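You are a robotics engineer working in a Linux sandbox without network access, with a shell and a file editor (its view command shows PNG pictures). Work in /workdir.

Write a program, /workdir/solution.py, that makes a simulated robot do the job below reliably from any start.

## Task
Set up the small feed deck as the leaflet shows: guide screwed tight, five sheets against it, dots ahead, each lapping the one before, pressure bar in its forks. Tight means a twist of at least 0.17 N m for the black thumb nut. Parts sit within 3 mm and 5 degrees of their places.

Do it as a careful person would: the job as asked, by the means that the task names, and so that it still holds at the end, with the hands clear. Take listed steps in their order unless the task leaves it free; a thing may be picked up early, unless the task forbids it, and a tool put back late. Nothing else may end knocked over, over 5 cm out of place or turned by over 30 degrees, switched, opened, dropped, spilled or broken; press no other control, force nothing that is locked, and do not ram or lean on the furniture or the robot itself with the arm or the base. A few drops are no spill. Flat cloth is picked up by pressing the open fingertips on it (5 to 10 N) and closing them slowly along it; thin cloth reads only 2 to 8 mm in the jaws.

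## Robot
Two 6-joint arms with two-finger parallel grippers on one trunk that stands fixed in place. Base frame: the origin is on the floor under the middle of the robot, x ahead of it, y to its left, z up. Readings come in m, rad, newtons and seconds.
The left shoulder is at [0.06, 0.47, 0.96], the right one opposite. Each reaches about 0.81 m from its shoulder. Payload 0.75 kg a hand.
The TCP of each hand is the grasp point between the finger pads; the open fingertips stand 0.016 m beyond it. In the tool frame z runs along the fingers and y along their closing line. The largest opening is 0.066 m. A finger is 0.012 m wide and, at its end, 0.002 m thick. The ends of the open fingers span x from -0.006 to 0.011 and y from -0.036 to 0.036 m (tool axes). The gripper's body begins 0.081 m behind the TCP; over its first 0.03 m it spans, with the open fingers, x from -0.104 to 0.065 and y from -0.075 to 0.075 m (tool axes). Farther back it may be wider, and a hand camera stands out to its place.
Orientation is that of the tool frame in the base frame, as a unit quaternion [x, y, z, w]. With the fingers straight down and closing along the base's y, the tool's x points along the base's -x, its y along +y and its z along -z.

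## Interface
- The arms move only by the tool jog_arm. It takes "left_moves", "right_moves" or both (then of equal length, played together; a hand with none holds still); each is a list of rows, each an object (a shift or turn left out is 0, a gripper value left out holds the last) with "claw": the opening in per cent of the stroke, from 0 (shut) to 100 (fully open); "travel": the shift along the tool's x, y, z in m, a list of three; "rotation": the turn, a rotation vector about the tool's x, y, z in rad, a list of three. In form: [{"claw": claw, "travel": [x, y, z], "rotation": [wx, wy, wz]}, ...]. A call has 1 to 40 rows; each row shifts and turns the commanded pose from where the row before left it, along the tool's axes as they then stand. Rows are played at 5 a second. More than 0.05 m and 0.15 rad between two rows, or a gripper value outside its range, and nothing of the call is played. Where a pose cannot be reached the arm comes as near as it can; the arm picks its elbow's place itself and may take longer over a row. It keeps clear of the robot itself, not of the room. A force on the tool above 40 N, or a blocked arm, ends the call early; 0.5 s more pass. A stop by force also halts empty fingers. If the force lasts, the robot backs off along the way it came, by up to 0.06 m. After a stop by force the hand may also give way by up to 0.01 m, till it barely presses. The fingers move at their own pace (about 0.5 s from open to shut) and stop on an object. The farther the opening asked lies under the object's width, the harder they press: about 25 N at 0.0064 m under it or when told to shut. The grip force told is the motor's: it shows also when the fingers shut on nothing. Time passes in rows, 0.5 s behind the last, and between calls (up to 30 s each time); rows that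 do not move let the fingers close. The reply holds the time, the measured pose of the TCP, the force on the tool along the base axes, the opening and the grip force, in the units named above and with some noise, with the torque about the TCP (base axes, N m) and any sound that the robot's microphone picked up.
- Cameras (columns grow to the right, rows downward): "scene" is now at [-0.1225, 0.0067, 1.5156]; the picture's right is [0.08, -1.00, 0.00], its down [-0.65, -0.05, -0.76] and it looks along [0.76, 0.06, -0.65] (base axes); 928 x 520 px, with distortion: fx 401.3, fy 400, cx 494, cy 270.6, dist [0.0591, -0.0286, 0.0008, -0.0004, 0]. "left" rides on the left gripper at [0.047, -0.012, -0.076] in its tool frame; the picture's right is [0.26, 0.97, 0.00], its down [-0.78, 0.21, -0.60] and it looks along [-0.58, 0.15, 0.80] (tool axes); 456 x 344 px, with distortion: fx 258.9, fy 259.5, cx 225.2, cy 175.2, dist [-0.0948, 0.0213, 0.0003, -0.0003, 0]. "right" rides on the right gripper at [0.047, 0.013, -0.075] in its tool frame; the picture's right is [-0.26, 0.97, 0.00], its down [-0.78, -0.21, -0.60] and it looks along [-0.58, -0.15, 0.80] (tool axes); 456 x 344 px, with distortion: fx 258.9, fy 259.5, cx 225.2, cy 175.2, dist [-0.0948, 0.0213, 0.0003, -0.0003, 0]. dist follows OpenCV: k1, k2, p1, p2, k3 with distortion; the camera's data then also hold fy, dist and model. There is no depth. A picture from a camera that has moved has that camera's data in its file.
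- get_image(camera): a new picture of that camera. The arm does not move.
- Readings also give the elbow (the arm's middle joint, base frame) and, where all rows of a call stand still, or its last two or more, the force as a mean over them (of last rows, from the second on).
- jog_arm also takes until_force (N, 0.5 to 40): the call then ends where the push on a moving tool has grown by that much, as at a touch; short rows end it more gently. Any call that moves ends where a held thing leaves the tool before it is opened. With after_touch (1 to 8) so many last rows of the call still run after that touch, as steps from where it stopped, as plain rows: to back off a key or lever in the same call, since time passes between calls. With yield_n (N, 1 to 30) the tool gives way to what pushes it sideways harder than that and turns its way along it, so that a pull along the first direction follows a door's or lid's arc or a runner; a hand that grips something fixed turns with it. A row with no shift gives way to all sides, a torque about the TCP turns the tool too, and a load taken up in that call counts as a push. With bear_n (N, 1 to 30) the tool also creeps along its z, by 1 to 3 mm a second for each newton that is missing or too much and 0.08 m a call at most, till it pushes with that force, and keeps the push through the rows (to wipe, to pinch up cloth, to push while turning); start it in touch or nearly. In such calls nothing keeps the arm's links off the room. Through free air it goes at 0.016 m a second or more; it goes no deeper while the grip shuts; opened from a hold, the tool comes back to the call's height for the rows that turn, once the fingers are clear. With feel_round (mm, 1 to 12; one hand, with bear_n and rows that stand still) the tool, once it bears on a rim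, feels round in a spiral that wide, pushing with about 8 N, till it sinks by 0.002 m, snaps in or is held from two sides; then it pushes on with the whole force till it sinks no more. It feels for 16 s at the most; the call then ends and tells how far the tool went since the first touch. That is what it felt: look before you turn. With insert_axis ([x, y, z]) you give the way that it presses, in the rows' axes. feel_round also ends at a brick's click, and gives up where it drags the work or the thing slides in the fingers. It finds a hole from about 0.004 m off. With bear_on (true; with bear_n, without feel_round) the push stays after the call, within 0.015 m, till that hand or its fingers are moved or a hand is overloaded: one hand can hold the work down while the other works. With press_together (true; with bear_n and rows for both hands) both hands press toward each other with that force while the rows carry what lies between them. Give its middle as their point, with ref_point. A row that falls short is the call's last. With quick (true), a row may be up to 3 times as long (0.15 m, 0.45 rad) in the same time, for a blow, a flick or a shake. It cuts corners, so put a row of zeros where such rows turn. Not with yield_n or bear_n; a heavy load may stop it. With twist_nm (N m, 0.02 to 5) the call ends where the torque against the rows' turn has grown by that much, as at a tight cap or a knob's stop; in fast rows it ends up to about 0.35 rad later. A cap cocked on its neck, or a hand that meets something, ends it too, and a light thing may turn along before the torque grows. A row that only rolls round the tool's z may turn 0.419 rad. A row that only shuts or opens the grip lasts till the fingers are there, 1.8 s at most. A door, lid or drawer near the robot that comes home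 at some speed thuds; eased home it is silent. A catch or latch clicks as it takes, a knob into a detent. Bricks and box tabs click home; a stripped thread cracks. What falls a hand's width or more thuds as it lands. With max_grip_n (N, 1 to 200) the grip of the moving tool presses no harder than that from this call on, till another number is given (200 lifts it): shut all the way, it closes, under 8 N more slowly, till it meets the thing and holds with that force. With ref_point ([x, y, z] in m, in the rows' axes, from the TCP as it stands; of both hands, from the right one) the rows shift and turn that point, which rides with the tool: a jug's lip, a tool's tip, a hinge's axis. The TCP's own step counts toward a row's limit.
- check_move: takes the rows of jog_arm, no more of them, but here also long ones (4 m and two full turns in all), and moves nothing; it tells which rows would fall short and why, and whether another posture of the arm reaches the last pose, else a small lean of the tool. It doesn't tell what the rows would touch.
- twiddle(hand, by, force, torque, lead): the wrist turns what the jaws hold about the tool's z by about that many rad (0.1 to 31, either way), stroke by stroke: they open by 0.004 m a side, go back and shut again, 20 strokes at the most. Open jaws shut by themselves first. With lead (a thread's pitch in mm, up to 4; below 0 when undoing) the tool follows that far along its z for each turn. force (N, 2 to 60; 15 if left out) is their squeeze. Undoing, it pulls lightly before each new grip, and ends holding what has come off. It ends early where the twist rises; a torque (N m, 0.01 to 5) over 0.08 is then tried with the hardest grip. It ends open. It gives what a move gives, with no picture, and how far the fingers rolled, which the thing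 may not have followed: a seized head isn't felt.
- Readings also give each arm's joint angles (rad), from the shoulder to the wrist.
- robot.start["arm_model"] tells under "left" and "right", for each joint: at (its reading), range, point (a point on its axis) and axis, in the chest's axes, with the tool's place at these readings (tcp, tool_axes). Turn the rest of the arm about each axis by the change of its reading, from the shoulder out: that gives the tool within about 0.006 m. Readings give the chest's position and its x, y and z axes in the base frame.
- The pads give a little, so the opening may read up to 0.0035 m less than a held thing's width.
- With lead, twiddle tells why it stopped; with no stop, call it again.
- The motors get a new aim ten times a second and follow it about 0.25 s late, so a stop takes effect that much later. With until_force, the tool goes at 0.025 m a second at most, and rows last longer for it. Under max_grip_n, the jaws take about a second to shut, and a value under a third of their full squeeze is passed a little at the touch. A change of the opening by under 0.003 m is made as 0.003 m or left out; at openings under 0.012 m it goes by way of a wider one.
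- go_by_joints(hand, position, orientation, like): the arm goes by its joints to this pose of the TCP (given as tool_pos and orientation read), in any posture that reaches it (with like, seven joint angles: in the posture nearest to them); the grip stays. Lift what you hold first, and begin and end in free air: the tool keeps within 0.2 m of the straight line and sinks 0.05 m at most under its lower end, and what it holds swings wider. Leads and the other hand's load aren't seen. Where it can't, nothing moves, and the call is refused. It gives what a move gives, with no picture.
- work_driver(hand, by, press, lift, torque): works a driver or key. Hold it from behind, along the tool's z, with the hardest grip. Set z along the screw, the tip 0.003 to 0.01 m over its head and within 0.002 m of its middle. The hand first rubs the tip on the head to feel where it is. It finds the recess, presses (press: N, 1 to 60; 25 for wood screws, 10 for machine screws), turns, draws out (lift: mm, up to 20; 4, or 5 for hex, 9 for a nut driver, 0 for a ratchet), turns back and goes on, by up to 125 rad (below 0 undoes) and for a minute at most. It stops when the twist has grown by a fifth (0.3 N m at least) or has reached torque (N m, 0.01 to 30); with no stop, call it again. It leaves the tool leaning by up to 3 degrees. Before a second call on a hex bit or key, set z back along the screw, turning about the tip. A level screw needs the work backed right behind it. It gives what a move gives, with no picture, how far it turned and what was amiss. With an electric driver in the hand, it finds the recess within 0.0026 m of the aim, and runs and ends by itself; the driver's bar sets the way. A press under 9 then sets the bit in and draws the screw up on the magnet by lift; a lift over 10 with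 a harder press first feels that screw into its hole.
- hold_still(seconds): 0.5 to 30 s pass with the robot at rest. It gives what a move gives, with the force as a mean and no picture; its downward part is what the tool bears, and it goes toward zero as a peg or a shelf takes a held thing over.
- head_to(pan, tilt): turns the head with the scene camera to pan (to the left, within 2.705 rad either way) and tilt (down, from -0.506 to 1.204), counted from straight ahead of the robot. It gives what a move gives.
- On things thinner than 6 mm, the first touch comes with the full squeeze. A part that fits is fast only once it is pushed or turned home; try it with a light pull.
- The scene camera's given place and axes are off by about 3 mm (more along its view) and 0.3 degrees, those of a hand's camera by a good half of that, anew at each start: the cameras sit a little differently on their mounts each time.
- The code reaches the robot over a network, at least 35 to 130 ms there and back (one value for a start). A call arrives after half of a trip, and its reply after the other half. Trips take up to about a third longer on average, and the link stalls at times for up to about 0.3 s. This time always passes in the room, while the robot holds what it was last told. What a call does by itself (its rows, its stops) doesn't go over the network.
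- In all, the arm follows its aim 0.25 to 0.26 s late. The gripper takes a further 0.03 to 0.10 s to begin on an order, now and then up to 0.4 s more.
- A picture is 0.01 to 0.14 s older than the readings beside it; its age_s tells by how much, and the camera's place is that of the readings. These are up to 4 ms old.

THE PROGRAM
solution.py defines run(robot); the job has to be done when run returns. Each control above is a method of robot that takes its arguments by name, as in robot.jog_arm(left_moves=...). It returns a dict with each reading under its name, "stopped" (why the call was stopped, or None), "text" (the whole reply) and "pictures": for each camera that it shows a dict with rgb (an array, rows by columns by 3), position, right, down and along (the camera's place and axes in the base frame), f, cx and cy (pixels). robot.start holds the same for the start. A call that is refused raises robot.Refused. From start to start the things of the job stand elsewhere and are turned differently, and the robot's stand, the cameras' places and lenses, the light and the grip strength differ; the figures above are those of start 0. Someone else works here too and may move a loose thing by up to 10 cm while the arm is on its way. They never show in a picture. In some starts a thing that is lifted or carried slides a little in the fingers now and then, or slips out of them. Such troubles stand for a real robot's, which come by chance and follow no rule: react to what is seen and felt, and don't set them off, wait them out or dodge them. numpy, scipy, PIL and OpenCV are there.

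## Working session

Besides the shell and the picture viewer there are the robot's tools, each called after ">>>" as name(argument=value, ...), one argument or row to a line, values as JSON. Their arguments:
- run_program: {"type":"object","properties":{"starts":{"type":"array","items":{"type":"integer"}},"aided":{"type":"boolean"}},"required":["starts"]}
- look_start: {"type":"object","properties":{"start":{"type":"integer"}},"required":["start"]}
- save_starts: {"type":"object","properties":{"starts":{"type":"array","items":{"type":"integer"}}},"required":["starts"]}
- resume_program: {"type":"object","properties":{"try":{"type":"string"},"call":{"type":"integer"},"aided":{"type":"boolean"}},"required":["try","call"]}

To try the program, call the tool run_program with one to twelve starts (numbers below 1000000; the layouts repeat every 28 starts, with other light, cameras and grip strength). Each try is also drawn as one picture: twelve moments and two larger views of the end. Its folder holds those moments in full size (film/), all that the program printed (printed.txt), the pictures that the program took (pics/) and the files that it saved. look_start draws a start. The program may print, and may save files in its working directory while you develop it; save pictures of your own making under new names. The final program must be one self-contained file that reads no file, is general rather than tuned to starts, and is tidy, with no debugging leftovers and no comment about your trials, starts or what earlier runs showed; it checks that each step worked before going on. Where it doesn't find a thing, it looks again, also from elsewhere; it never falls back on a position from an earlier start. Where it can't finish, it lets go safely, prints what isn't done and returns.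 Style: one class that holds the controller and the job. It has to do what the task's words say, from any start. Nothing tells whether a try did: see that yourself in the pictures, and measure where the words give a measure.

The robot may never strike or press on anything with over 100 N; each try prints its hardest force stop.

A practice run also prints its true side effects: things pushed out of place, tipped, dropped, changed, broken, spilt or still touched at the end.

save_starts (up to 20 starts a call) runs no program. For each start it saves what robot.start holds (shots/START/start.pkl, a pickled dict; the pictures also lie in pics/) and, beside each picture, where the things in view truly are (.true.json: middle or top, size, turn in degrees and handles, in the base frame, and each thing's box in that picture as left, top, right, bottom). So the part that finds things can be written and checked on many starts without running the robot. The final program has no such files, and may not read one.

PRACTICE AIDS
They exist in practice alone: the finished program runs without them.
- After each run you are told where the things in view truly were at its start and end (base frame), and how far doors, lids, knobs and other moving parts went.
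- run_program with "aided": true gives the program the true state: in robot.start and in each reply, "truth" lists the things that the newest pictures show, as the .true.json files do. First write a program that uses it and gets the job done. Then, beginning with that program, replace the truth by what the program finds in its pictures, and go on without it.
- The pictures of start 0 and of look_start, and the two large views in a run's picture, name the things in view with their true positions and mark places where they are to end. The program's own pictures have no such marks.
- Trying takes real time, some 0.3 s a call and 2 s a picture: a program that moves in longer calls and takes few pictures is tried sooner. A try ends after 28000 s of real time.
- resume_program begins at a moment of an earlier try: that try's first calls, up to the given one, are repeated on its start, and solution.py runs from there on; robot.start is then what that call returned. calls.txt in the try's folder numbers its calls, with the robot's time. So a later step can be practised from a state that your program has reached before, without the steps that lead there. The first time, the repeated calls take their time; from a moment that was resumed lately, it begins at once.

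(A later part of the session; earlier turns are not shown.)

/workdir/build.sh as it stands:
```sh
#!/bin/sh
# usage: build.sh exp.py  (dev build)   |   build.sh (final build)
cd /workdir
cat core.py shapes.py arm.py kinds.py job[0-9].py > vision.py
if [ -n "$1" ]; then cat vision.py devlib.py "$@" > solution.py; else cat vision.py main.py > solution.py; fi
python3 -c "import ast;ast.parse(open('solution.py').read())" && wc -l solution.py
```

>>> run_program(
  starts=[136,137,138,139,140,141,142,143,144,145,146,147],
)

```text
start 136: the program ran to its end; ended at 1092 s after 493 calls; force stops 0; side effects: none; picture: runs/063_start136/film.png
truly, at the start (base frame, m): small feed deck middle [0.379, -0.001, 0.774], turned -90.0 degrees; aluminium guide middle [0.374, -0.196, 0.746], turned -90.0 degrees; small tag sheet middle [0.314, 0.189, 0.746], turned 2.0 degrees; small tag sheet middle [0.314, 0.273, 0.746], turned -1.0 degrees; small tag sheet middle [0.314, 0.357, 0.746], turned 1.0 degrees; small tag sheet middle [0.494, 0.247, 0.746], turned -2.0 degrees; small tag sheet middle [0.494, 0.331, 0.746], turned 1.0 degrees; pressure bar middle [0.403, -0.35, 0.758], turned 0.0 degrees; black thumb nut middle [0.532, -0.283, 0.743], turned 176.0 degrees; black thumb nut middle [0.247, -0.283, 0.743], turned -115.0 degrees; feed deck board middle [0.484, -0.001, 0.742], turned -90.0 degrees; feed deck leaflet middle [0.66, -0.001, 0.869], turned -90.0 degrees
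truly, at the end (base frame, m): small feed deck middle [0.379, -0.001, 0.774], turned -90.0 degrees; aluminium guide middle [0.381, 0.078, 0.782], turned -90.0 degrees; small tag sheet middle [0.299, -0.03, 0.78], turned -90.0 degrees; small tag sheet middle [0.434, -0.031, 0.78], turned -90.0 degrees; small tag sheet middle [0.344, -0.031, 0.78], turned -90.0 degrees; small tag sheet middle [0.479, -0.029, 0.778], turned -90.0 degrees; small tag sheet middle [0.388, -0.032, 0.78], turned -90.0 degrees; pressure bar middle [0.486, 0.001, 0.802], turned -90.0 degrees; black thumb nut middle [0.426, 0.089, 0.782], turned -128.0 degrees; black thumb nut middle [0.301, 0.089, 0.782], turned 129.0 degrees; folded red t-shirt middle [0.381, -0.525, 0.761], turned -89.0 degrees; folded red t-shirt middle [0.38, -0.533, 0.74], turned -91.0 degrees
Setback: the nut is no longer under the hand.
Setback: the sheet slipped out of the fingers.
Setback: the sheet slipped out of the fingers.
The feed deck is set up.

start 137: the program ran to its end; ended at 955 s after 436 calls; force stops 0; side effects: none; picture: runs/063_start137/film.png
truly, at the start (base frame, m): small feed deck middle [0.377, 0.0, 0.774], turned -90.0 degrees; aluminium guide middle [0.372, -0.195, 0.746], turned -90.0 degrees; small tag sheet middle [0.312, 0.19, 0.746], turned 2.0 degrees; small tag sheet middle [0.312, 0.274, 0.746], turned -1.0 degrees; small tag sheet middle [0.312, 0.358, 0.746], turned 1.0 degrees; small tag sheet middle [0.492, 0.248, 0.746], turned -2.0 degrees; small tag sheet middle [0.492, 0.332, 0.746], turned 1.0 degrees; pressure bar middle [0.402, -0.349, 0.758], turned 0.0 degrees; black thumb nut middle [0.229, -0.252, 0.743], turned -58.0 degrees; black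 thumb nut middle [0.533, -0.172, 0.743], turned -69.0 degrees; feed deck board middle [0.482, 0.0, 0.742], turned -90.0 degrees; feed deck leaflet middle [0.658, 0.0, 0.869], turned -90.0 degrees
truly, at the end (base frame, m): small feed deck middle [0.377, 0.0, 0.774], turned -90.0 degrees; aluminium guide middle [0.378, 0.078, 0.782], turned -90.0 degrees; small tag sheet middle [0.433, -0.031, 0.78], turned -89.0 degrees; small tag sheet middle [0.387, -0.029, 0.78], turned -90.0 degrees; small tag sheet middle [0.341, -0.029, 0.78], turned -90.0 degrees; small tag sheet middle [0.476, -0.029, 0.778], turned -90.0 degrees; small tag sheet middle [0.296, -0.029, 0.78], turned -90.0 degrees; pressure bar middle [0.485, 0.0, 0.802], turned -90.0 degrees; black thumb nut middle [0.299, 0.09, 0.782], turned -154.0 degrees; black thumb nut middle [0.424, 0.09, 0.782], turned -28.0 degrees; folded red t-shirt middle [0.381, -0.525, 0.761], turned -89.0 degrees; folded red t-shirt middle [0.38, -0.533, 0.74], turned -91.0 degrees
Setback: the sheet slipped out of the fingers.
Setback: the sheet slipped out of the fingers.
The feed deck is set up.

start 138: the program ran to its end; ended at 1508 s after 502 calls; force stops 0; side effects: none; picture: runs/063_start138/film.png
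truly, at the start (base frame, m): small feed deck middle [0.427, 0.0, 0.774], turned -90.0 degrees; aluminium guide middle [0.42, -0.172, 0.746], turned -90.0 degrees; small tag sheet middle [0.362, 0.19, 0.746], turned 2.0 degrees; small tag sheet middle [0.362, 0.274, 0.746], turned -1.0 degrees; small tag sheet middle [0.362, 0.358, 0.746], turned 1.0 degrees; small tag sheet middle [0.542, 0.248, 0.746], turned -2.0 degrees; small tag sheet middle [0.542, 0.332, 0.746], turned 1.0 degrees; pressure bar middle [0.452, -0.349, 0.758], turned 0.0 degrees; black thumb nut middle [0.588, -0.288, 0.743], turned -174.0 degrees; black thumb nut middle [0.418, -0.266, 0.743], turned -45.0 degrees; feed deck board middle [0.532, 0.0, 0.742], turned -90.0 degrees; feed deck leaflet middle [0.708, 0.0, 0.869], turned -90.0 degrees
truly, at the end (base frame, m): small feed deck middle [0.427, 0.0, 0.774], turned -90.0 degrees; aluminium guide middle [0.428, 0.078, 0.782], turned -91.0 degrees; small tag sheet middle [0.346, -0.028, 0.78], turned -90.0 degrees; small tag sheet middle [0.481, -0.03, 0.78], turned -90.0 degrees; small tag sheet middle [0.391, -0.029, 0.78], turned -90.0 degrees; small tag sheet middle [0.527, -0.031, 0.778], turned -90.0 degrees; small tag sheet middle [0.436, -0.029, 0.78], turned -90.0 degrees; pressure bar middle [0.533, -0.002, 0.802], turned -90.0 degrees; black thumb nut middle [0.474, 0.09, 0.782], turned -129.0 degrees; black thumb nut middle [0.349, 0.09, 0.782], turned -6.0 degrees; folded red t-shirt middle [0.431, -0.525, 0.761], turned -89.0 degrees; folded red t-shirt middle [0.43, -0.533, 0.74], turned -91.0 degrees
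Setback: the guide slipped out of the fingers.
Setback: the guide was not found.
Setback: the guide was not found.
Setback: the guide was not found.
The feed deck is set up.

start 139: the program ran to its end; ended at 1152 s after 564 calls; force stops 0; side effects: none; picture: runs/063_start139/film.png
truly, at the start (base frame, m): small feed deck middle [0.475, -0.095, 0.774], turned -90.0 degrees; aluminium guide middle [0.47, -0.29, 0.746], turned -90.0 degrees; small tag sheet middle [0.41, 0.095, 0.746], turned 2.0 degrees; small tag sheet middle [0.41, 0.179, 0.746], turned -1.0 degrees; small tag sheet middle [0.41, 0.263, 0.746], turned 1.0 degrees; small tag sheet middle [0.59, 0.153, 0.746], turned -2.0 degrees; small tag sheet middle [0.59, 0.237, 0.746], turned 1.0 degrees; pressure bar middle [0.5, -0.444, 0.758], turned 0.0 degrees; black thumb nut middle [0.361, -0.344, 0.743], turned -10.0 degrees; black thumb nut middle [0.525, -0.361, 0.743], turned -149.0 degrees; feed deck board middle [0.58, -0.095, 0.742], turned -90.0 degrees
truly, at the end (base frame, m): small feed deck middle [0.475, -0.094, 0.774], turned -90.0 degrees; aluminium guide middle [0.477, -0.017, 0.782], turned -90.0 degrees; small tag sheet middle [0.439, -0.124, 0.78], turned -90.0 degrees; small tag sheet middle [0.575, -0.124, 0.778], turned -90.0 degrees; small tag sheet middle [0.394, -0.124, 0.78], turned -90.0 degrees; small tag sheet middle [0.484, -0.124, 0.78], turned -90.0 degrees; small tag sheet middle [0.529, -0.124, 0.78], turned -90.0 degrees; pressure bar middle [0.581, -0.095, 0.802], turned -90.0 degrees; black thumb nut middle [0.397, -0.004, 0.782], turned -158.0 degrees; black thumb nut middle [0.522, -0.004, 0.782], turned -125.0 degrees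; folded red t-shirt middle [0.481, -0.625, 0.761], turned -89.0 degrees; folded red t-shirt middle [0.48, -0.633, 0.74], turned -91.0 degrees
Setback: the guide sits askew in the fingers.
The feed deck is set up.

start 140: the program ran to its end; ended at 1397 s after 753 calls; force stops 0; side effects: none; picture: runs/063_start140/film.png
truly, at the start (base frame, m): small feed deck middle [0.544, -0.093, 0.774], turned -88.0 degrees; aluminium guide middle [0.544, -0.288, 0.746], turned -88.0 degrees; small tag sheet middle [0.474, 0.095, 0.746], turned 4.0 degrees; small tag sheet middle [0.472, 0.179, 0.746], turned 1.0 degrees; small tag sheet middle [0.47, 0.263, 0.746], turned 3.0 degrees; small tag sheet middle [0.653, 0.158, 0.746], turned 0.0 degrees; small tag sheet middle [0.65, 0.242, 0.746], turned 3.0 degrees; pressure bar middle [0.579, -0.441, 0.758], turned 2.0 degrees; black thumb nut middle [0.507, -0.355, 0.743], turned -110.0 degrees; black thumb nut middle [0.601, -0.376, 0.743], turned 112.0 degrees; feed deck board middle [0.649, -0.09, 0.742], turned -88.0 degrees
truly, at the end (base frame, m): small feed deck middle [0.544, -0.093, 0.774], turned -88.0 degrees; aluminium guide middle [0.543, -0.014, 0.782], turned -88.0 degrees; small tag sheet middle [0.51, -0.124, 0.78], turned -88.0 degrees; small tag sheet middle [0.555, -0.122, 0.78], turned -89.0 degrees; small tag sheet middle [0.464, -0.126, 0.78], turned -89.0 degrees; small tag sheet middle [0.601, -0.12, 0.78], turned -88.0 degrees; small tag sheet middle [0.644, -0.12, 0.778], turned -88.0 degrees; pressure bar middle [0.65, -0.09, 0.803], turned -88.0 degrees; black thumb nut middle [0.464, -0.005, 0.782], turned -99.0 degrees; black thumb nut middle [0.588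, -0.002, 0.782], turned 175.0 degrees; folded red t-shirt middle [0.531, -0.625, 0.761], turned -89.0 degrees; folded red t-shirt middle [0.53, -0.633, 0.74], turned -91.0 degrees
Setback: the guide is not where it should be.
Setback: the sheet does not lie at its place.
Setback: the sheet slipped out of the fingers.
The feed deck is set up.

start 141: the program ran to its end; ended at 1021 s after 507 calls; force stops 0; side effects: none; picture: runs/063_start141/film.png
truly, at the start (base frame, m): small feed deck middle [0.491, 0.003, 0.774], turned -89.0 degrees; aluminium guide middle [0.491, -0.192, 0.746], turned -89.0 degrees; small tag sheet middle [0.422, 0.191, 0.746], turned 3.0 degrees; small tag sheet middle [0.419, 0.275, 0.746], turned 0.0 degrees; small tag sheet middle [0.417, 0.359, 0.746], turned 2.0 degrees; small tag sheet middle [0.6, 0.254, 0.746], turned -1.0 degrees; small tag sheet middle [0.598, 0.338, 0.746], turned 2.0 degrees; pressure bar middle [0.525, -0.345, 0.758], turned 1.0 degrees; black thumb nut middle [0.565, -0.288, 0.743], turned 30.0 degrees; black thumb nut middle [0.633, -0.185, 0.743], turned -28.0 degrees; feed deck board middle [0.596, 0.005, 0.742], turned -89.0 degrees
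truly, at the end (base frame, m): small feed deck middle [0.491, 0.003, 0.774], turned -89.0 degrees; aluminium guide middle [0.49, 0.081, 0.782], turned -89.0 degrees; small tag sheet middle [0.502, -0.027, 0.78], turned -89.0 degrees; small tag sheet middle [0.457, -0.027, 0.78], turned -89.0 degrees; small tag sheet middle [0.411, -0.028, 0.78], turned -88.0 degrees; small tag sheet middle [0.591, -0.025, 0.778], turned -89.0 degrees; small tag sheet middle [0.548, -0.026, 0.78], turned -88.0 degrees; pressure bar middle [0.598, 0.005, 0.802], turned -88.0 degrees; black thumb nut middle [0.536, 0.094, 0.782], turned -21.0 degrees; black thumb nut middle [0.411, 0.091, 0.782], turned 10.0 degrees; folded red t-shirt middle [0.481, -0.525, 0.761], turned -89.0 degrees; folded red t-shirt middle [0.48, -0.533, 0.74], turned -91.0 degrees
The feed deck is set up.

start 142: the program ran to its end; ended at 988 s after 474 calls; force stops 0; side effects: none; picture: runs/063_start142/film.png
truly, at the start (base frame, m): small feed deck middle [0.434, -0.05, 0.774], turned -90.0 degrees; aluminium guide middle [0.429, -0.245, 0.746], turned -90.0 degrees; small tag sheet middle [0.368, 0.14, 0.746], turned 2.0 degrees; small tag sheet middle [0.368, 0.224, 0.746], turned -1.0 degrees; small tag sheet middle [0.368, 0.308, 0.746], turned 1.0 degrees; small tag sheet middle [0.548, 0.198, 0.746], turned -2.0 degrees; small tag sheet middle [0.548, 0.282, 0.746], turned 1.0 degrees; pressure bar middle [0.46, -0.399, 0.758], turned 0.0 degrees; black thumb nut middle [0.419, -0.341, 0.743], turned -122.0 degrees; black thumb nut middle [0.588, -0.275, 0.743], turned 169.0 degrees; feed deck board middle [0.539, -0.05, 0.742], turned -90.0 degrees; feed deck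 leaflet middle [0.714, -0.049, 0.869], turned -90.0 degrees
truly, at the end (base frame, m): small feed deck middle [0.434, -0.05, 0.774], turned -90.0 degrees; aluminium guide middle [0.436, 0.029, 0.782], turned -90.0 degrees; small tag sheet middle [0.443, -0.079, 0.78], turned -90.0 degrees; small tag sheet middle [0.399, -0.079, 0.78], turned -90.0 degrees; small tag sheet middle [0.353, -0.08, 0.78], turned -90.0 degrees; small tag sheet middle [0.534, -0.078, 0.778], turned -90.0 degrees; small tag sheet middle [0.488, -0.079, 0.78], turned -89.0 degrees; pressure bar middle [0.541, -0.049, 0.802], turned -90.0 degrees; black thumb nut middle [0.355, 0.04, 0.782], turned -99.0 degrees; black thumb nut middle [0.48, 0.04, 0.782], turned -154.0 degrees; folded red t-shirt middle [0.431, -0.575, 0.761], turned -89.0 degrees; folded red t-shirt middle [0.43, -0.583, 0.74], turned -91.0 degrees
Setback: the sheet does not lie at its place.
The feed deck is set up.

start 143: the program ran to its end; ended at 1191 s after 597 calls; force stops 0; side effects: none; picture: runs/063_start143/film.png
truly, at the start (base frame, m): small feed deck middle [0.527, -0.15, 0.774], turned -90.0 degrees; aluminium guide middle [0.522, -0.345, 0.746], turned -90.0 degrees; small tag sheet middle [0.462, 0.04, 0.746], turned 2.0 degrees; small tag sheet middle [0.462, 0.124, 0.746], turned -1.0 degrees; small tag sheet middle [0.462, 0.208, 0.746], turned 1.0 degrees; small tag sheet middle [0.642, 0.098, 0.746], turned -2.0 degrees; small tag sheet middle [0.642, 0.182, 0.746], turned 1.0 degrees; pressure bar middle [0.552, -0.499, 0.758], turned 0.0 degrees; black thumb nut middle [0.604, -0.41, 0.743], turned 167.0 degrees; black thumb nut middle [0.645, -0.42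, 0.743], turned 179.0 degrees; feed deck board middle [0.632, -0.15, 0.742], turned -90.0 degrees
truly, at the end (base frame, m): small feed deck middle [0.527, -0.15, 0.774], turned -90.0 degrees; aluminium guide middle [0.528, -0.072, 0.782], turned -90.0 degrees; small tag sheet middle [0.628, -0.18, 0.778], turned -90.0 degrees; small tag sheet middle [0.491, -0.18, 0.78], turned -90.0 degrees; small tag sheet middle [0.447, -0.18, 0.78], turned -90.0 degrees; small tag sheet middle [0.581, -0.18, 0.78], turned -90.0 degrees; small tag sheet middle [0.537, -0.18, 0.78], turned -90.0 degrees; pressure bar middle [0.634, -0.151, 0.802], turned -90.0 degrees; black thumb nut middle [0.574, -0.06, 0.782], turned -154.0 degrees; black thumb nut middle [0.449, -0.06, 0.782], turned -20.0 degrees; folded red t-shirt middle [0.531, -0.675, 0.761], turned -89.0 degrees; folded red t-shirt middle [0.53, -0.683, 0.74], turned -91.0 degrees
Setback: the nut is no longer under the hand.
The feed deck is set up.

start 144: the program ran to its end; ended at 1221 s after 627 calls; force stops 0; side effects: none; picture: runs/063_start144/film.png
truly, at the start (base frame, m): small feed deck middle [0.451, -0.153, 0.774], turned -90.0 degrees; aluminium guide middle [0.446, -0.348, 0.746], turned -90.0 degrees; small tag sheet middle [0.386, 0.037, 0.746], turned 2.0 degrees; small tag sheet middle [0.386, 0.121, 0.746], turned -1.0 degrees; small tag sheet middle [0.386, 0.205, 0.746], turned 1.0 degrees; small tag sheet middle [0.566, 0.095, 0.746], turned -2.0 degrees; small tag sheet middle [0.566, 0.179, 0.746], turned 1.0 degrees; pressure bar middle [0.476, -0.501, 0.758], turned 0.0 degrees; black thumb nut middle [0.292, -0.312, 0.743], turned 115.0 degrees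; black thumb nut middle [0.317, -0.462, 0.743], turned 52.0 degrees; feed deck board middle [0.556, -0.153, 0.742], turned -90.0 degrees
truly, at the end (base frame, m): small feed deck middle [0.451, -0.153, 0.774], turned -90.0 degrees; aluminium guide middle [0.453, -0.075, 0.782], turned -90.0 degrees; small tag sheet middle [0.55, -0.182, 0.778], turned -90.0 degrees; small tag sheet middle [0.415, -0.183, 0.78], turned -90.0 degrees; small tag sheet middle [0.37, -0.183, 0.78], turned -90.0 degrees; small tag sheet middle [0.459, -0.182, 0.78], turned -90.0 degrees; small tag sheet middle [0.504, -0.183, 0.78], turned -90.0 degrees; pressure bar middle [0.558, -0.153, 0.802], turned -90.0 degrees; black thumb nut middle [0.497, -0.063, 0.782], turned 84.0 degrees; black thumb nut middle [0.372, -0.063, 0.782], turned 44.0 degrees; folded red t-shirt middle [0.431, -0.675, 0.761], turned -89.0 degrees; folded red t-shirt middle [0.43, -0.683, 0.74], turned -91.0 degrees
Setback: the sheet slipped out of the fingers.
Setback: the sheet does not lie at its place.
Setback: the sheet does not lie at its place.
The feed deck is set up.

start 145: the program ran to its end; ended at 1009 s after 488 calls; force stops 0; side effects: none; picture: runs/063_start145/film.png
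truly, at the start (base frame, m): small feed deck middle [0.477, -0.043, 0.774], turned -90.0 degrees; aluminium guide middle [0.473, -0.238, 0.746], turned -90.0 degrees; small tag sheet middle [0.411, 0.147, 0.746], turned 2.0 degrees; small tag sheet middle [0.411, 0.231, 0.746], turned -1.0 degrees; small tag sheet middle [0.41, 0.315, 0.746], turned 1.0 degrees; small tag sheet middle [0.591, 0.206, 0.746], turned -2.0 degrees; small tag sheet middle [0.59, 0.29, 0.746], turned 1.0 degrees; pressure bar middle [0.504, -0.392, 0.758], turned 0.0 degrees; black thumb nut middle [0.559, -0.307, 0.743], turned -106.0 degrees; black thumb nut middle [0.342, -0.327, 0.743], turned -124.0 degrees; feed deck board middle [0.582, -0.042, 0.742], turned -90.0 degrees
truly, at the end (base frame, m): small feed deck middle [0.477, -0.043, 0.774], turned -90.0 degrees; aluminium guide middle [0.478, 0.036, 0.782], turned -89.0 degrees; small tag sheet middle [0.487, -0.072, 0.78], turned -90.0 degrees; small tag sheet middle [0.443, -0.073, 0.78], turned -90.0 degrees; small tag sheet middle [0.397, -0.073, 0.78], turned -90.0 degrees; small tag sheet middle [0.577, -0.071, 0.778], turned -90.0 degrees; small tag sheet middle [0.532, -0.072, 0.78], turned -90.0 degrees; pressure bar middle [0.584, -0.043, 0.802], turned -90.0 degrees; black thumb nut middle [0.524, 0.047, 0.782], turned -82.0 degrees; black thumb nut middle [0.399, 0.047, 0.782], turned -85.0 degrees; folded red t-shirt middle [0.481, -0.575, 0.761], turned -89.0 degrees; folded red t-shirt middle [0.48, -0.583, 0.74], turned -91.0 degrees
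The feed deck is set up.

start 146: the program ran to its end; ended at 593 s after 323 calls; force stops 0; side effects: none; picture: runs/063_start146/film.png
truly, at the start (base frame, m): small feed deck middle [0.394, -0.141, 0.774], turned -90.0 degrees; aluminium guide middle [0.389, -0.336, 0.746], turned -90.0 degrees; small tag sheet middle [0.328, 0.048, 0.746], turned 2.0 degrees; small tag sheet middle [0.328, 0.132, 0.746], turned -1.0 degrees; small tag sheet middle [0.327, 0.216, 0.746], turned 1.0 degrees; small tag sheet middle [0.508, 0.107, 0.746], turned -2.0 degrees; small tag sheet middle [0.508, 0.191, 0.746], turned 1.0 degrees; pressure bar middle [0.42, -0.49, 0.758], turned 0.0 degrees; black thumb nut middle [0.252, -0.331, 0.743], turned 13.0 degrees; black thumb nut middle [0.495, -0.43, 0.743], turned -151.0 degrees; feed deck board middle [0.499, -0.141, 0.742], turned -90.0 degrees; feed deck leaflet middle [0.674, -0.14, 0.869], turned -90.0 degrees
truly, at the end (base frame, m): small feed deck middle [0.394, -0.141, 0.774], turned -90.0 degrees; aluminium guide middle [0.393, -0.334, 0.746], turned -90.0 degrees; small tag sheet middle [0.328, 0.048, 0.746], turned 2.0 degrees; small tag sheet middle [0.328, 0.132, 0.746], turned -1.0 degrees; small tag sheet middle [0.328, 0.216, 0.746], turned 1.0 degrees; small tag sheet middle [0.508, 0.107, 0.746], turned -2.0 degrees; small tag sheet middle [0.508, 0.191, 0.746], turned 1.0 degrees; pressure bar middle [0.42, -0.49, 0.758], turned 0.0 degrees; black thumb nut middle [0.252, -0.331, 0.743], turned 13.0 degrees; black thumb nut middle [0.495, -0.43, 0.743], turned -151.0 degrees; folded red t-shirt middle [0.381, -0.675, 0.761], turned -89.0 degrees; folded red t-shirt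 middle [0.38, -0.683, 0.74], turned -91.0 degrees
Setback: the guide is not where it should be.
Setback: the guide is held up on its way down.
Setback: the guide is held up on its way down.
Setback: the guide is held up on its way down.
Setback: the guide is held up on its way down.
Setback: the guide is held up on its way down.
Setback: the guide is held up on its way down.
Not done: the guide on its studs, the far nut on its stud, the far nut tight, the near nut on its stud, the near nut tight, sheet 1, sheet 2, sheet 3, sheet 4, sheet 5, the pressure bar in its forks, the last check of the sheets and the bar.

start 147: the program ran to its end; ended at 1022 s after 499 calls; force stops 0; side effects: none; picture: runs/063_start147/film.png
truly, at the start (base frame, m): small feed deck middle [0.45, -0.098, 0.774], turned -90.0 degrees; aluminium guide middle [0.445, -0.293, 0.746], turned -90.0 degrees; small tag sheet middle [0.385, 0.091, 0.746], turned 2.0 degrees; small tag sheet middle [0.385, 0.175, 0.746], turned -1.0 degrees; small tag sheet middle [0.385, 0.259, 0.746], turned 1.0 degrees; small tag sheet middle [0.565, 0.15, 0.746], turned -2.0 degrees; small tag sheet middle [0.565, 0.234, 0.746], turned 1.0 degrees; pressure bar middle [0.476, -0.447, 0.758], turned 0.0 degrees; black thumb nut middle [0.36, -0.39, 0.743], turned 77.0 degrees; black thumb nut middle [0.601, -0.354, 0.743], turned 98.0 degrees; feed deck board middle [0.555, -0.098, 0.742], turned -90.0 degrees
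truly, at the end (base frame, m): small feed deck middle [0.45, -0.098, 0.774], turned -90.0 degrees; aluminium guide middle [0.453, -0.02, 0.782], turned -90.0 degrees; small tag sheet middle [0.415, -0.128, 0.78], turned -90.0 degrees; small tag sheet middle [0.46, -0.128, 0.78], turned -90.0 degrees; small tag sheet middle [0.37, -0.128, 0.78], turned -90.0 degrees; small tag sheet middle [0.506, -0.128, 0.78], turned -90.0 degrees; small tag sheet middle [0.55, -0.128, 0.778], turned -90.0 degrees; pressure bar middle [0.557, -0.098, 0.802], turned -90.0 degrees; black thumb nut middle [0.372, -0.008, 0.782], turned 31.0 degrees; black thumb nut middle [0.497, -0.008, 0.782], turned 142.0 degrees; folded red t-shirt middle [0.431, -0.625, 0.761], turned -89.0 degrees; folded red t-shirt middle [0.43, -0.633, 0.74], turned -91.0 degrees
The feed deck is set up.
```

View /workdir/runs/063_start146/film.png

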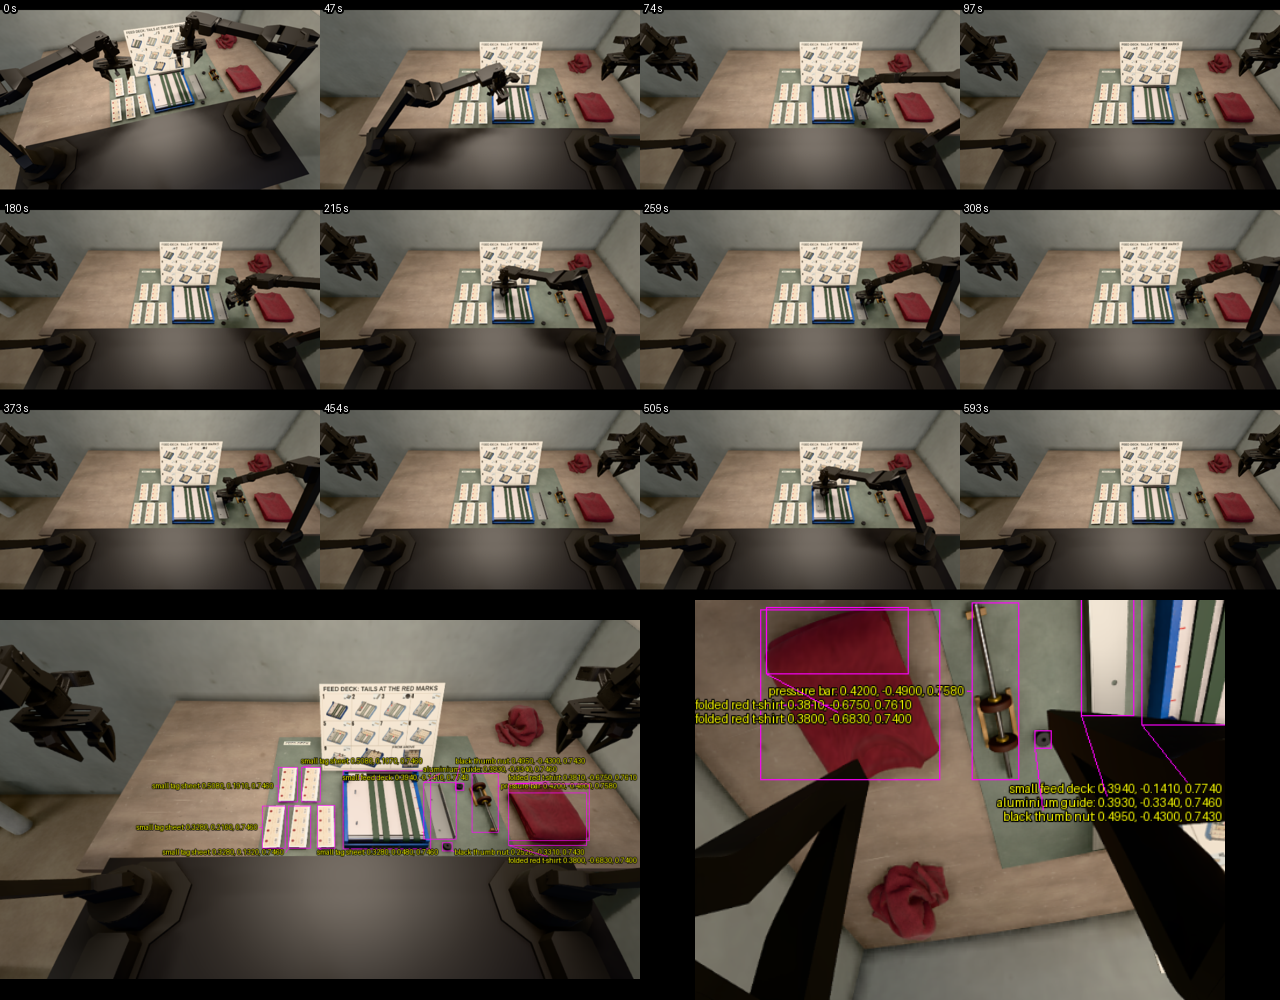

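```bash
cd /workdir; mkdir -p old/v7b && cp core.py shapes.py arm.py kinds.py job?.py main.py solution.py old/v7b/; ls runs/063_start146 runs/063_start146/pics | head -120; sed -n 1,140p runs/063_start146/calls.txt | cut -c1-150
```

```text
runs/063_start146:
calls.txt
film
film.png
pics
printed.txt
solution.py

runs/063_start146/pics:
000_left.json
000_left.png
000_right.json
000_right.png
000_scene.json
000_scene.png
010_scene.json
010_scene.png
014_left.json
014_left.png
017_left.json
017_left.png
021_left.json
021_left.png
024_left.json
024_left.png
029_right.json
029_right.png
033_right.json
033_right.png
037_right.json
037_right.png
040_right.json
040_right.png
043_right.json
043_right.png
049_scene.json
049_scene.png
051_scene.json
051_scene.png
054_right.json
054_right.png
056_right.json
056_right.png
059_right.json
059_right.png
062_right.json
062_right.png
064_right.json
064_right.png
066_right.json
066_right.png
068_right.json
068_right.png
075_right.json
075_right.png
113_scene.json
113_scene.png
115_right.json
115_right.png
119_right.json
119_right.png
121_right.json
121_right.png
127_right.json
127_right.png
163_scene.json
163_scene.png
165_right.json
165_right.png
167_right.json
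167_right.png
169_right.json
169_right.png
175_right.json
175_right.png
210_scene.json
210_scene.png
212_right.json
212_right.png
215_right.json
215_right.png
217_right.json
217_right.png
225_right.json
225_right.png
260_scene.json
260_scene.png
262_right.json
262_right.png
264_right.json
264_right.png
266_right.json
266_right.png
271_right.json
271_right.png
308_scene.json
308_scene.png
310_right.json
310_right.png
313_right.json
313_right.png
315_right.json
315_right.png
323_right.json
323_right.png
1 0.8 s jog_arm
2 1.6 s go_by_joints
3 5.4 s jog_arm
4 6.2 s jog_arm
5 6.9 s go_by_joints
6 10.3 s jog_arm
7 11.7 s head_to
8 11.7 s get_image
9 46.9 s jog_arm
10 47.9 s hold_still
11 48.0 s get_image
12 50.2 s jog_arm
13 51.3 s hold_still
14 51.3 s get_image
15 54.4 s jog_arm
16 55.4 s hold_still
17 55.5 s get_image
18 57.9 s jog_arm
19 59.0 s hold_still
20 59.0 s get_image
21 67.2 s jog_arm
22 70.8 s jog_arm
23 71.9 s hold_still
24 71.9 s get_image
25 74.2 s jog_arm
26 75.2 s hold_still
27 75.3 s get_image
28 78.3 s jog_arm
29 79.4 s hold_still
30 79.4 s get_image
31 81.8 s jog_arm
32 82.9 s hold_still
33 83.0 s get_image
34 88.9 s jog_arm
35 89.0 s get_image
36 90.6 s jog_arm
37 92.6 s jog_arm
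38 95.8 s jog_arm
39 96.9 s head_to
40 97.0 s get_image
41 102.0 s head_to
42 102.1 s get_image
43 112.6 s jog_arm
44 112.6 s get_image
45 116.2 s jog_arm
46 116.2 s get_image
47 148.4 s jog_arm
48 148.5 s get_image
49 179.8 s jog_arm
50 179.9 s get_image
51 183.2 s jog_arm
52 183.2 s get_image
53 185.3 s jog_arm
54 185.3 s get_image
55 186.8 s jog_arm
56 186.9 s get_image
57 187.7 s jog_arm
58 188.5 s jog_arm
59 189.7 s jog_arm
60 191.0 s jog_arm
61 195.2 s jog_arm
62 195.2 s get_image
63 196.4 s jog_arm
64 197.1 s jog_arm
65 197.9 s jog_arm
66 198.7 s jog_arm
67 199.4 s jog_arm
68 200.2 s jog_arm
69 201.0 s jog_arm
70 201.8 s jog_arm
71 207.7 s jog_arm
72 208.5 s jog_arm
73 209.3 s jog_arm
74 215.2 s jog_arm
75 216.0 s jog_arm
76 216.9 s jog_arm
77 223.0 s jog_arm
78 223.7 s jog_arm
79 224.5 s jog_arm
80 225.3 s jog_arm
81 226.0 s jog_arm
82 226.8 s jog_arm
83 228.2 s jog_arm
84 232.3 s jog_arm
85 233.0 s jog_arm
86 233.8 s jog_arm
87 234.6 s jog_arm
88 235.3 s jog_arm
89 236.2 s jog_arm
90 237.0 s jog_arm
91 237.7 s jog_arm
92 238.7 s jog_arm
93 240.9 s jog_arm
94 244.3 s jog_arm
95 245.4 s head_to
96 245.4 s get_image
97 252.8 s jog_arm
98 252.9 s get_image
99 255.0 s jog_arm
100 255.8 s jog_arm
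101 256.5 s jog_arm
102 256.6 s get_image
103 258.1 s jog_arm
104 258.1 s get_image
105 259.1 s jog_arm
106 260.2 s jog_arm
107 261.6 s jog_arm
108 265.7 s jog_arm
109 265.8 s get_image
110 266.9 s jog_arm
111 267.6 s jog_arm
112 268.4 s jog_arm
113 269.2 s jog_arm
114 270.0 s jog_arm
115 270.7 s jog_arm
116 271.5 s jog_arm
117 277.5 s jog_arm
118 278.2 s jog_arm
119 279.0 s jog_arm
120 285.0 s jog_arm
121 285.9 s jog_arm
122 286.6 s jog_arm
123 292.6 s jog_arm
124 293.4 s jog_arm
125 294.1 s jog_arm
126 294.9 s jog_arm
127 295.8 s jog_arm
128 296.6 s jog_arm
129 298.0 s jog_arm
130 302.1 s jog_arm
131 302.8 s jog_arm
132 303.6 s jog_arm
133 304.4 s jog_arm
134 305.2 s jog_arm
135 305.9 s jog_arm
136 306.7 s jog_arm
137 307.5 s jog_arm
138 308.4 s jog_arm
139 310.8 s jog_arm
140 314.2 s jog_arm
```

```bash
cd /workdir && python3 -c "
import cv2,numpy as np
n=['029','033','037','040','043','054','056','062','064','066','068','075','115','121','127','175']
im=[cv2.imread('runs/063_start146/pics/%s_right.png'%k) for k in n]
for i,k in zip(im,n): cv2.putText(i,k,(5,20),0,0.7,(0,255,255),2)
cv2.imwrite('v/a.png',np.vstack([np.hstack(im[i:i+4]) for i in range(0,16,4)]))
"
```

```text
(no output)
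```

View /workdir/v/a.png

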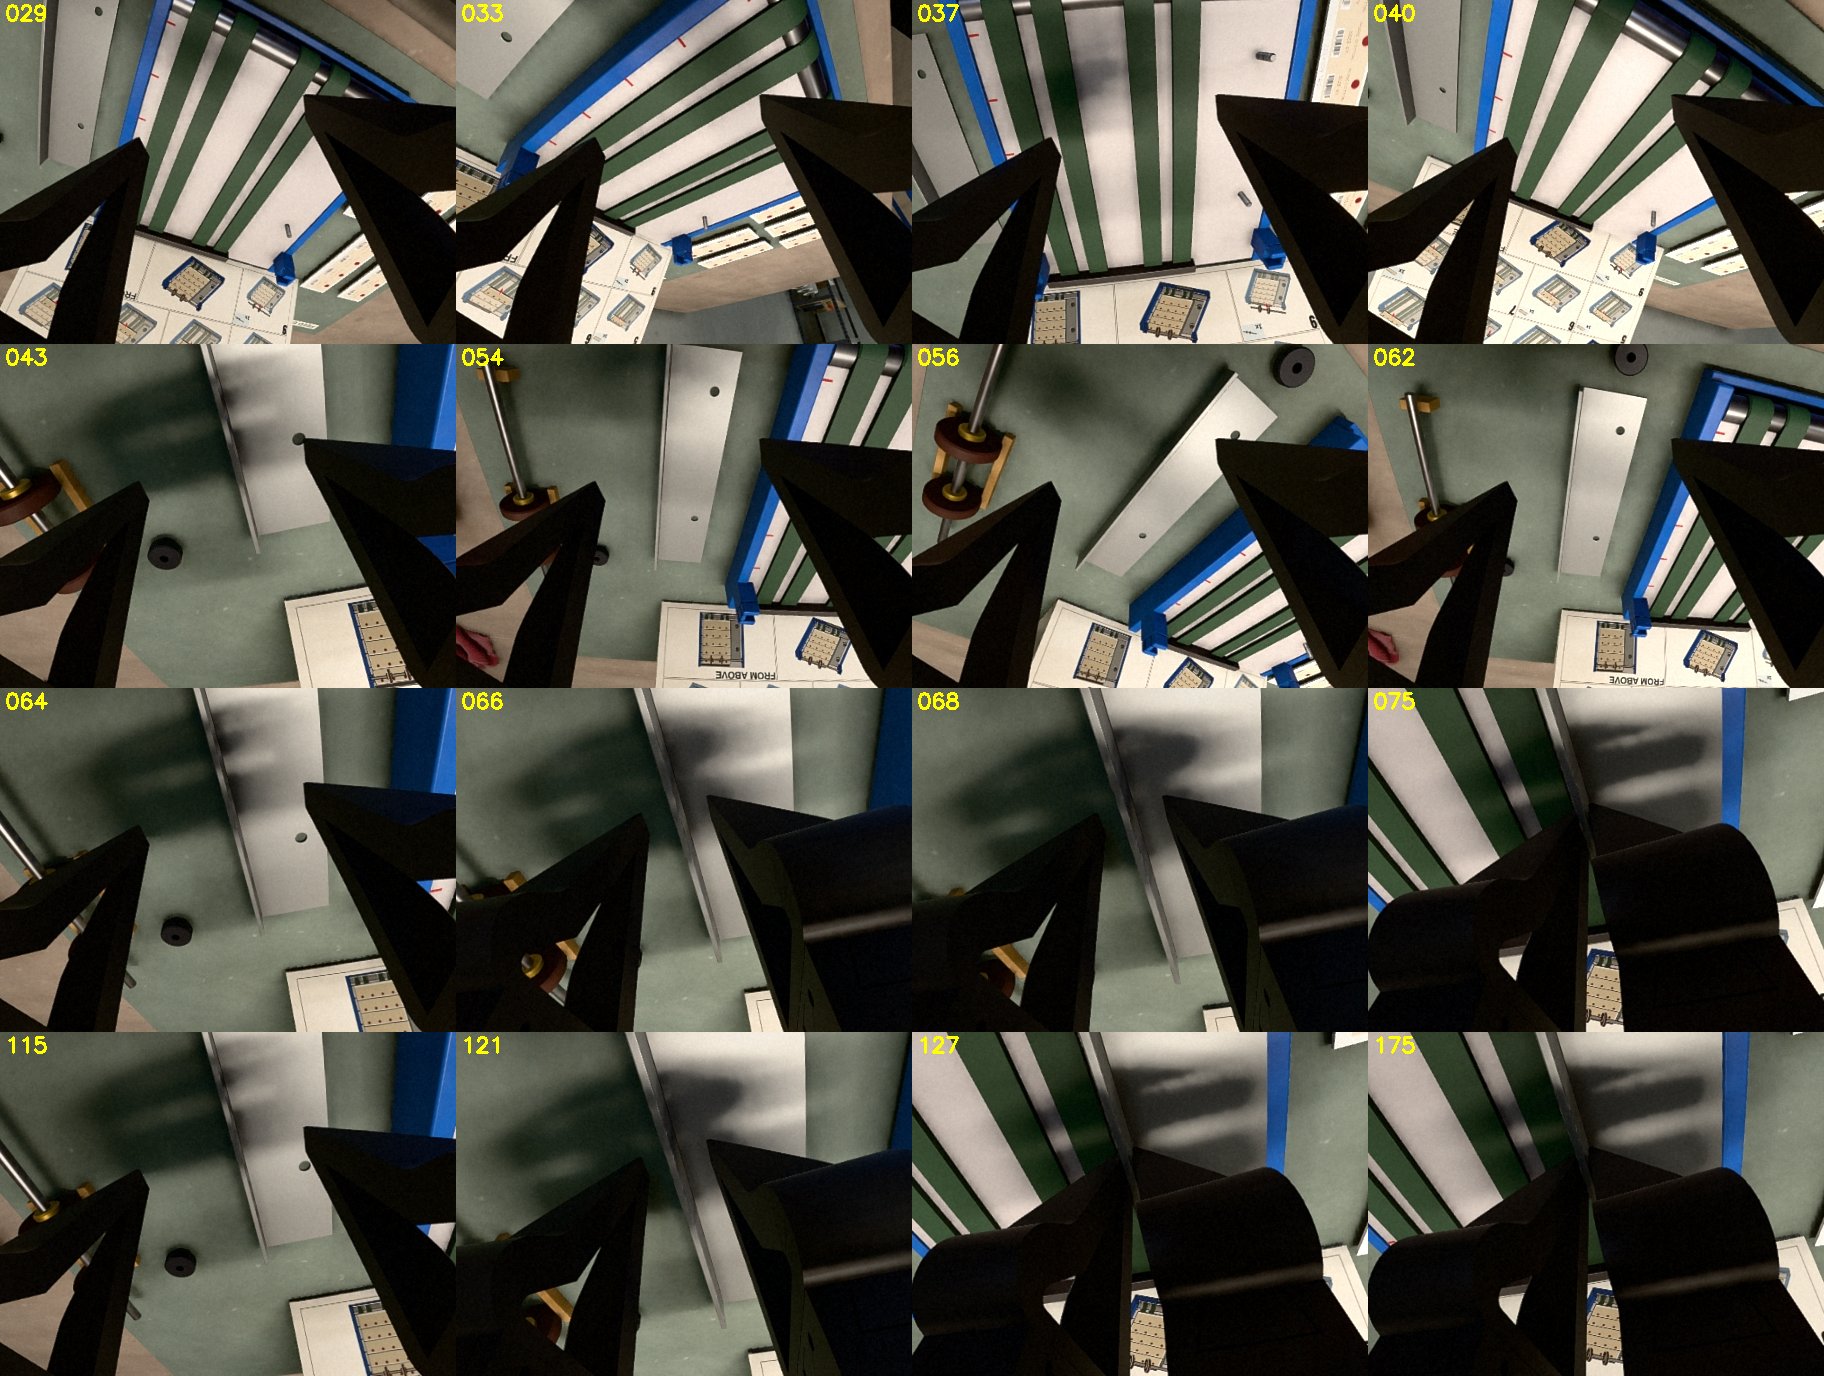

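```bash
cd /workdir && printf 'UPTO = 2\n' > e30.py && ./build.sh full.py e30.py
```

```text
2167 solution.py
```

>>> run_program(
  starts=[146],
  aided=true,
)

```text
start 146: the program ran to its end; ended at 144 s after 70 calls; force stops 0; side effects: none; picture: runs/064_start146/film.png
truly, at the start (base frame, m): small feed deck middle [0.394, -0.141, 0.774], turned -90.0 degrees; aluminium guide middle [0.389, -0.336, 0.746], turned -90.0 degrees; small tag sheet middle [0.328, 0.048, 0.746], turned 2.0 degrees; small tag sheet middle [0.328, 0.132, 0.746], turned -1.0 degrees; small tag sheet middle [0.327, 0.216, 0.746], turned 1.0 degrees; small tag sheet middle [0.508, 0.107, 0.746], turned -2.0 degrees; small tag sheet middle [0.508, 0.191, 0.746], turned 1.0 degrees; pressure bar middle [0.42, -0.49, 0.758], turned 0.0 degrees; black thumb nut middle [0.252, -0.331, 0.743], turned 13.0 degrees; black thumb nut middle [0.495, -0.43, 0.743], turned -151.0 degrees; feed deck board middle [0.499, -0.141, 0.742], turned -90.0 degrees; feed deck leaflet middle [0.674, -0.14, 0.869], turned -90.0 degrees
truly, at the end (base frame, m): small feed deck middle [0.394, -0.141, 0.774], turned -90.0 degrees; aluminium guide middle [0.395, -0.063, 0.782], turned -90.0 degrees; small tag sheet middle [0.328, 0.048, 0.746], turned 2.0 degrees; small tag sheet middle [0.328, 0.132, 0.746], turned -1.0 degrees; small tag sheet middle [0.327, 0.216, 0.746], turned 1.0 degrees; small tag sheet middle [0.508, 0.107, 0.746], turned -2.0 degrees; small tag sheet middle [0.508, 0.191, 0.746], turned 1.0 degrees; pressure bar middle [0.42, -0.49, 0.758], turned 0.0 degrees; black thumb nut middle [0.252, -0.331, 0.743], turned 13.0 degrees; black thumb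 nut middle [0.495, -0.43, 0.743], turned -151.0 degrees; folded red t-shirt middle [0.381, -0.675, 0.761], turned -89.0 degrees; folded red t-shirt middle [0.38, -0.683, 0.74], turned -91.0 degrees
done [1] 
g. n[-190,-279,-39] n[-65,-279,-39] b[-83,-349,-44] s[-165,219,-32] s[-120,219,-34] s[-75,219,-34] s[-30,219,-34] s[15,219,-34]
calls 70 pictures 15 cpu 45 t 144
```

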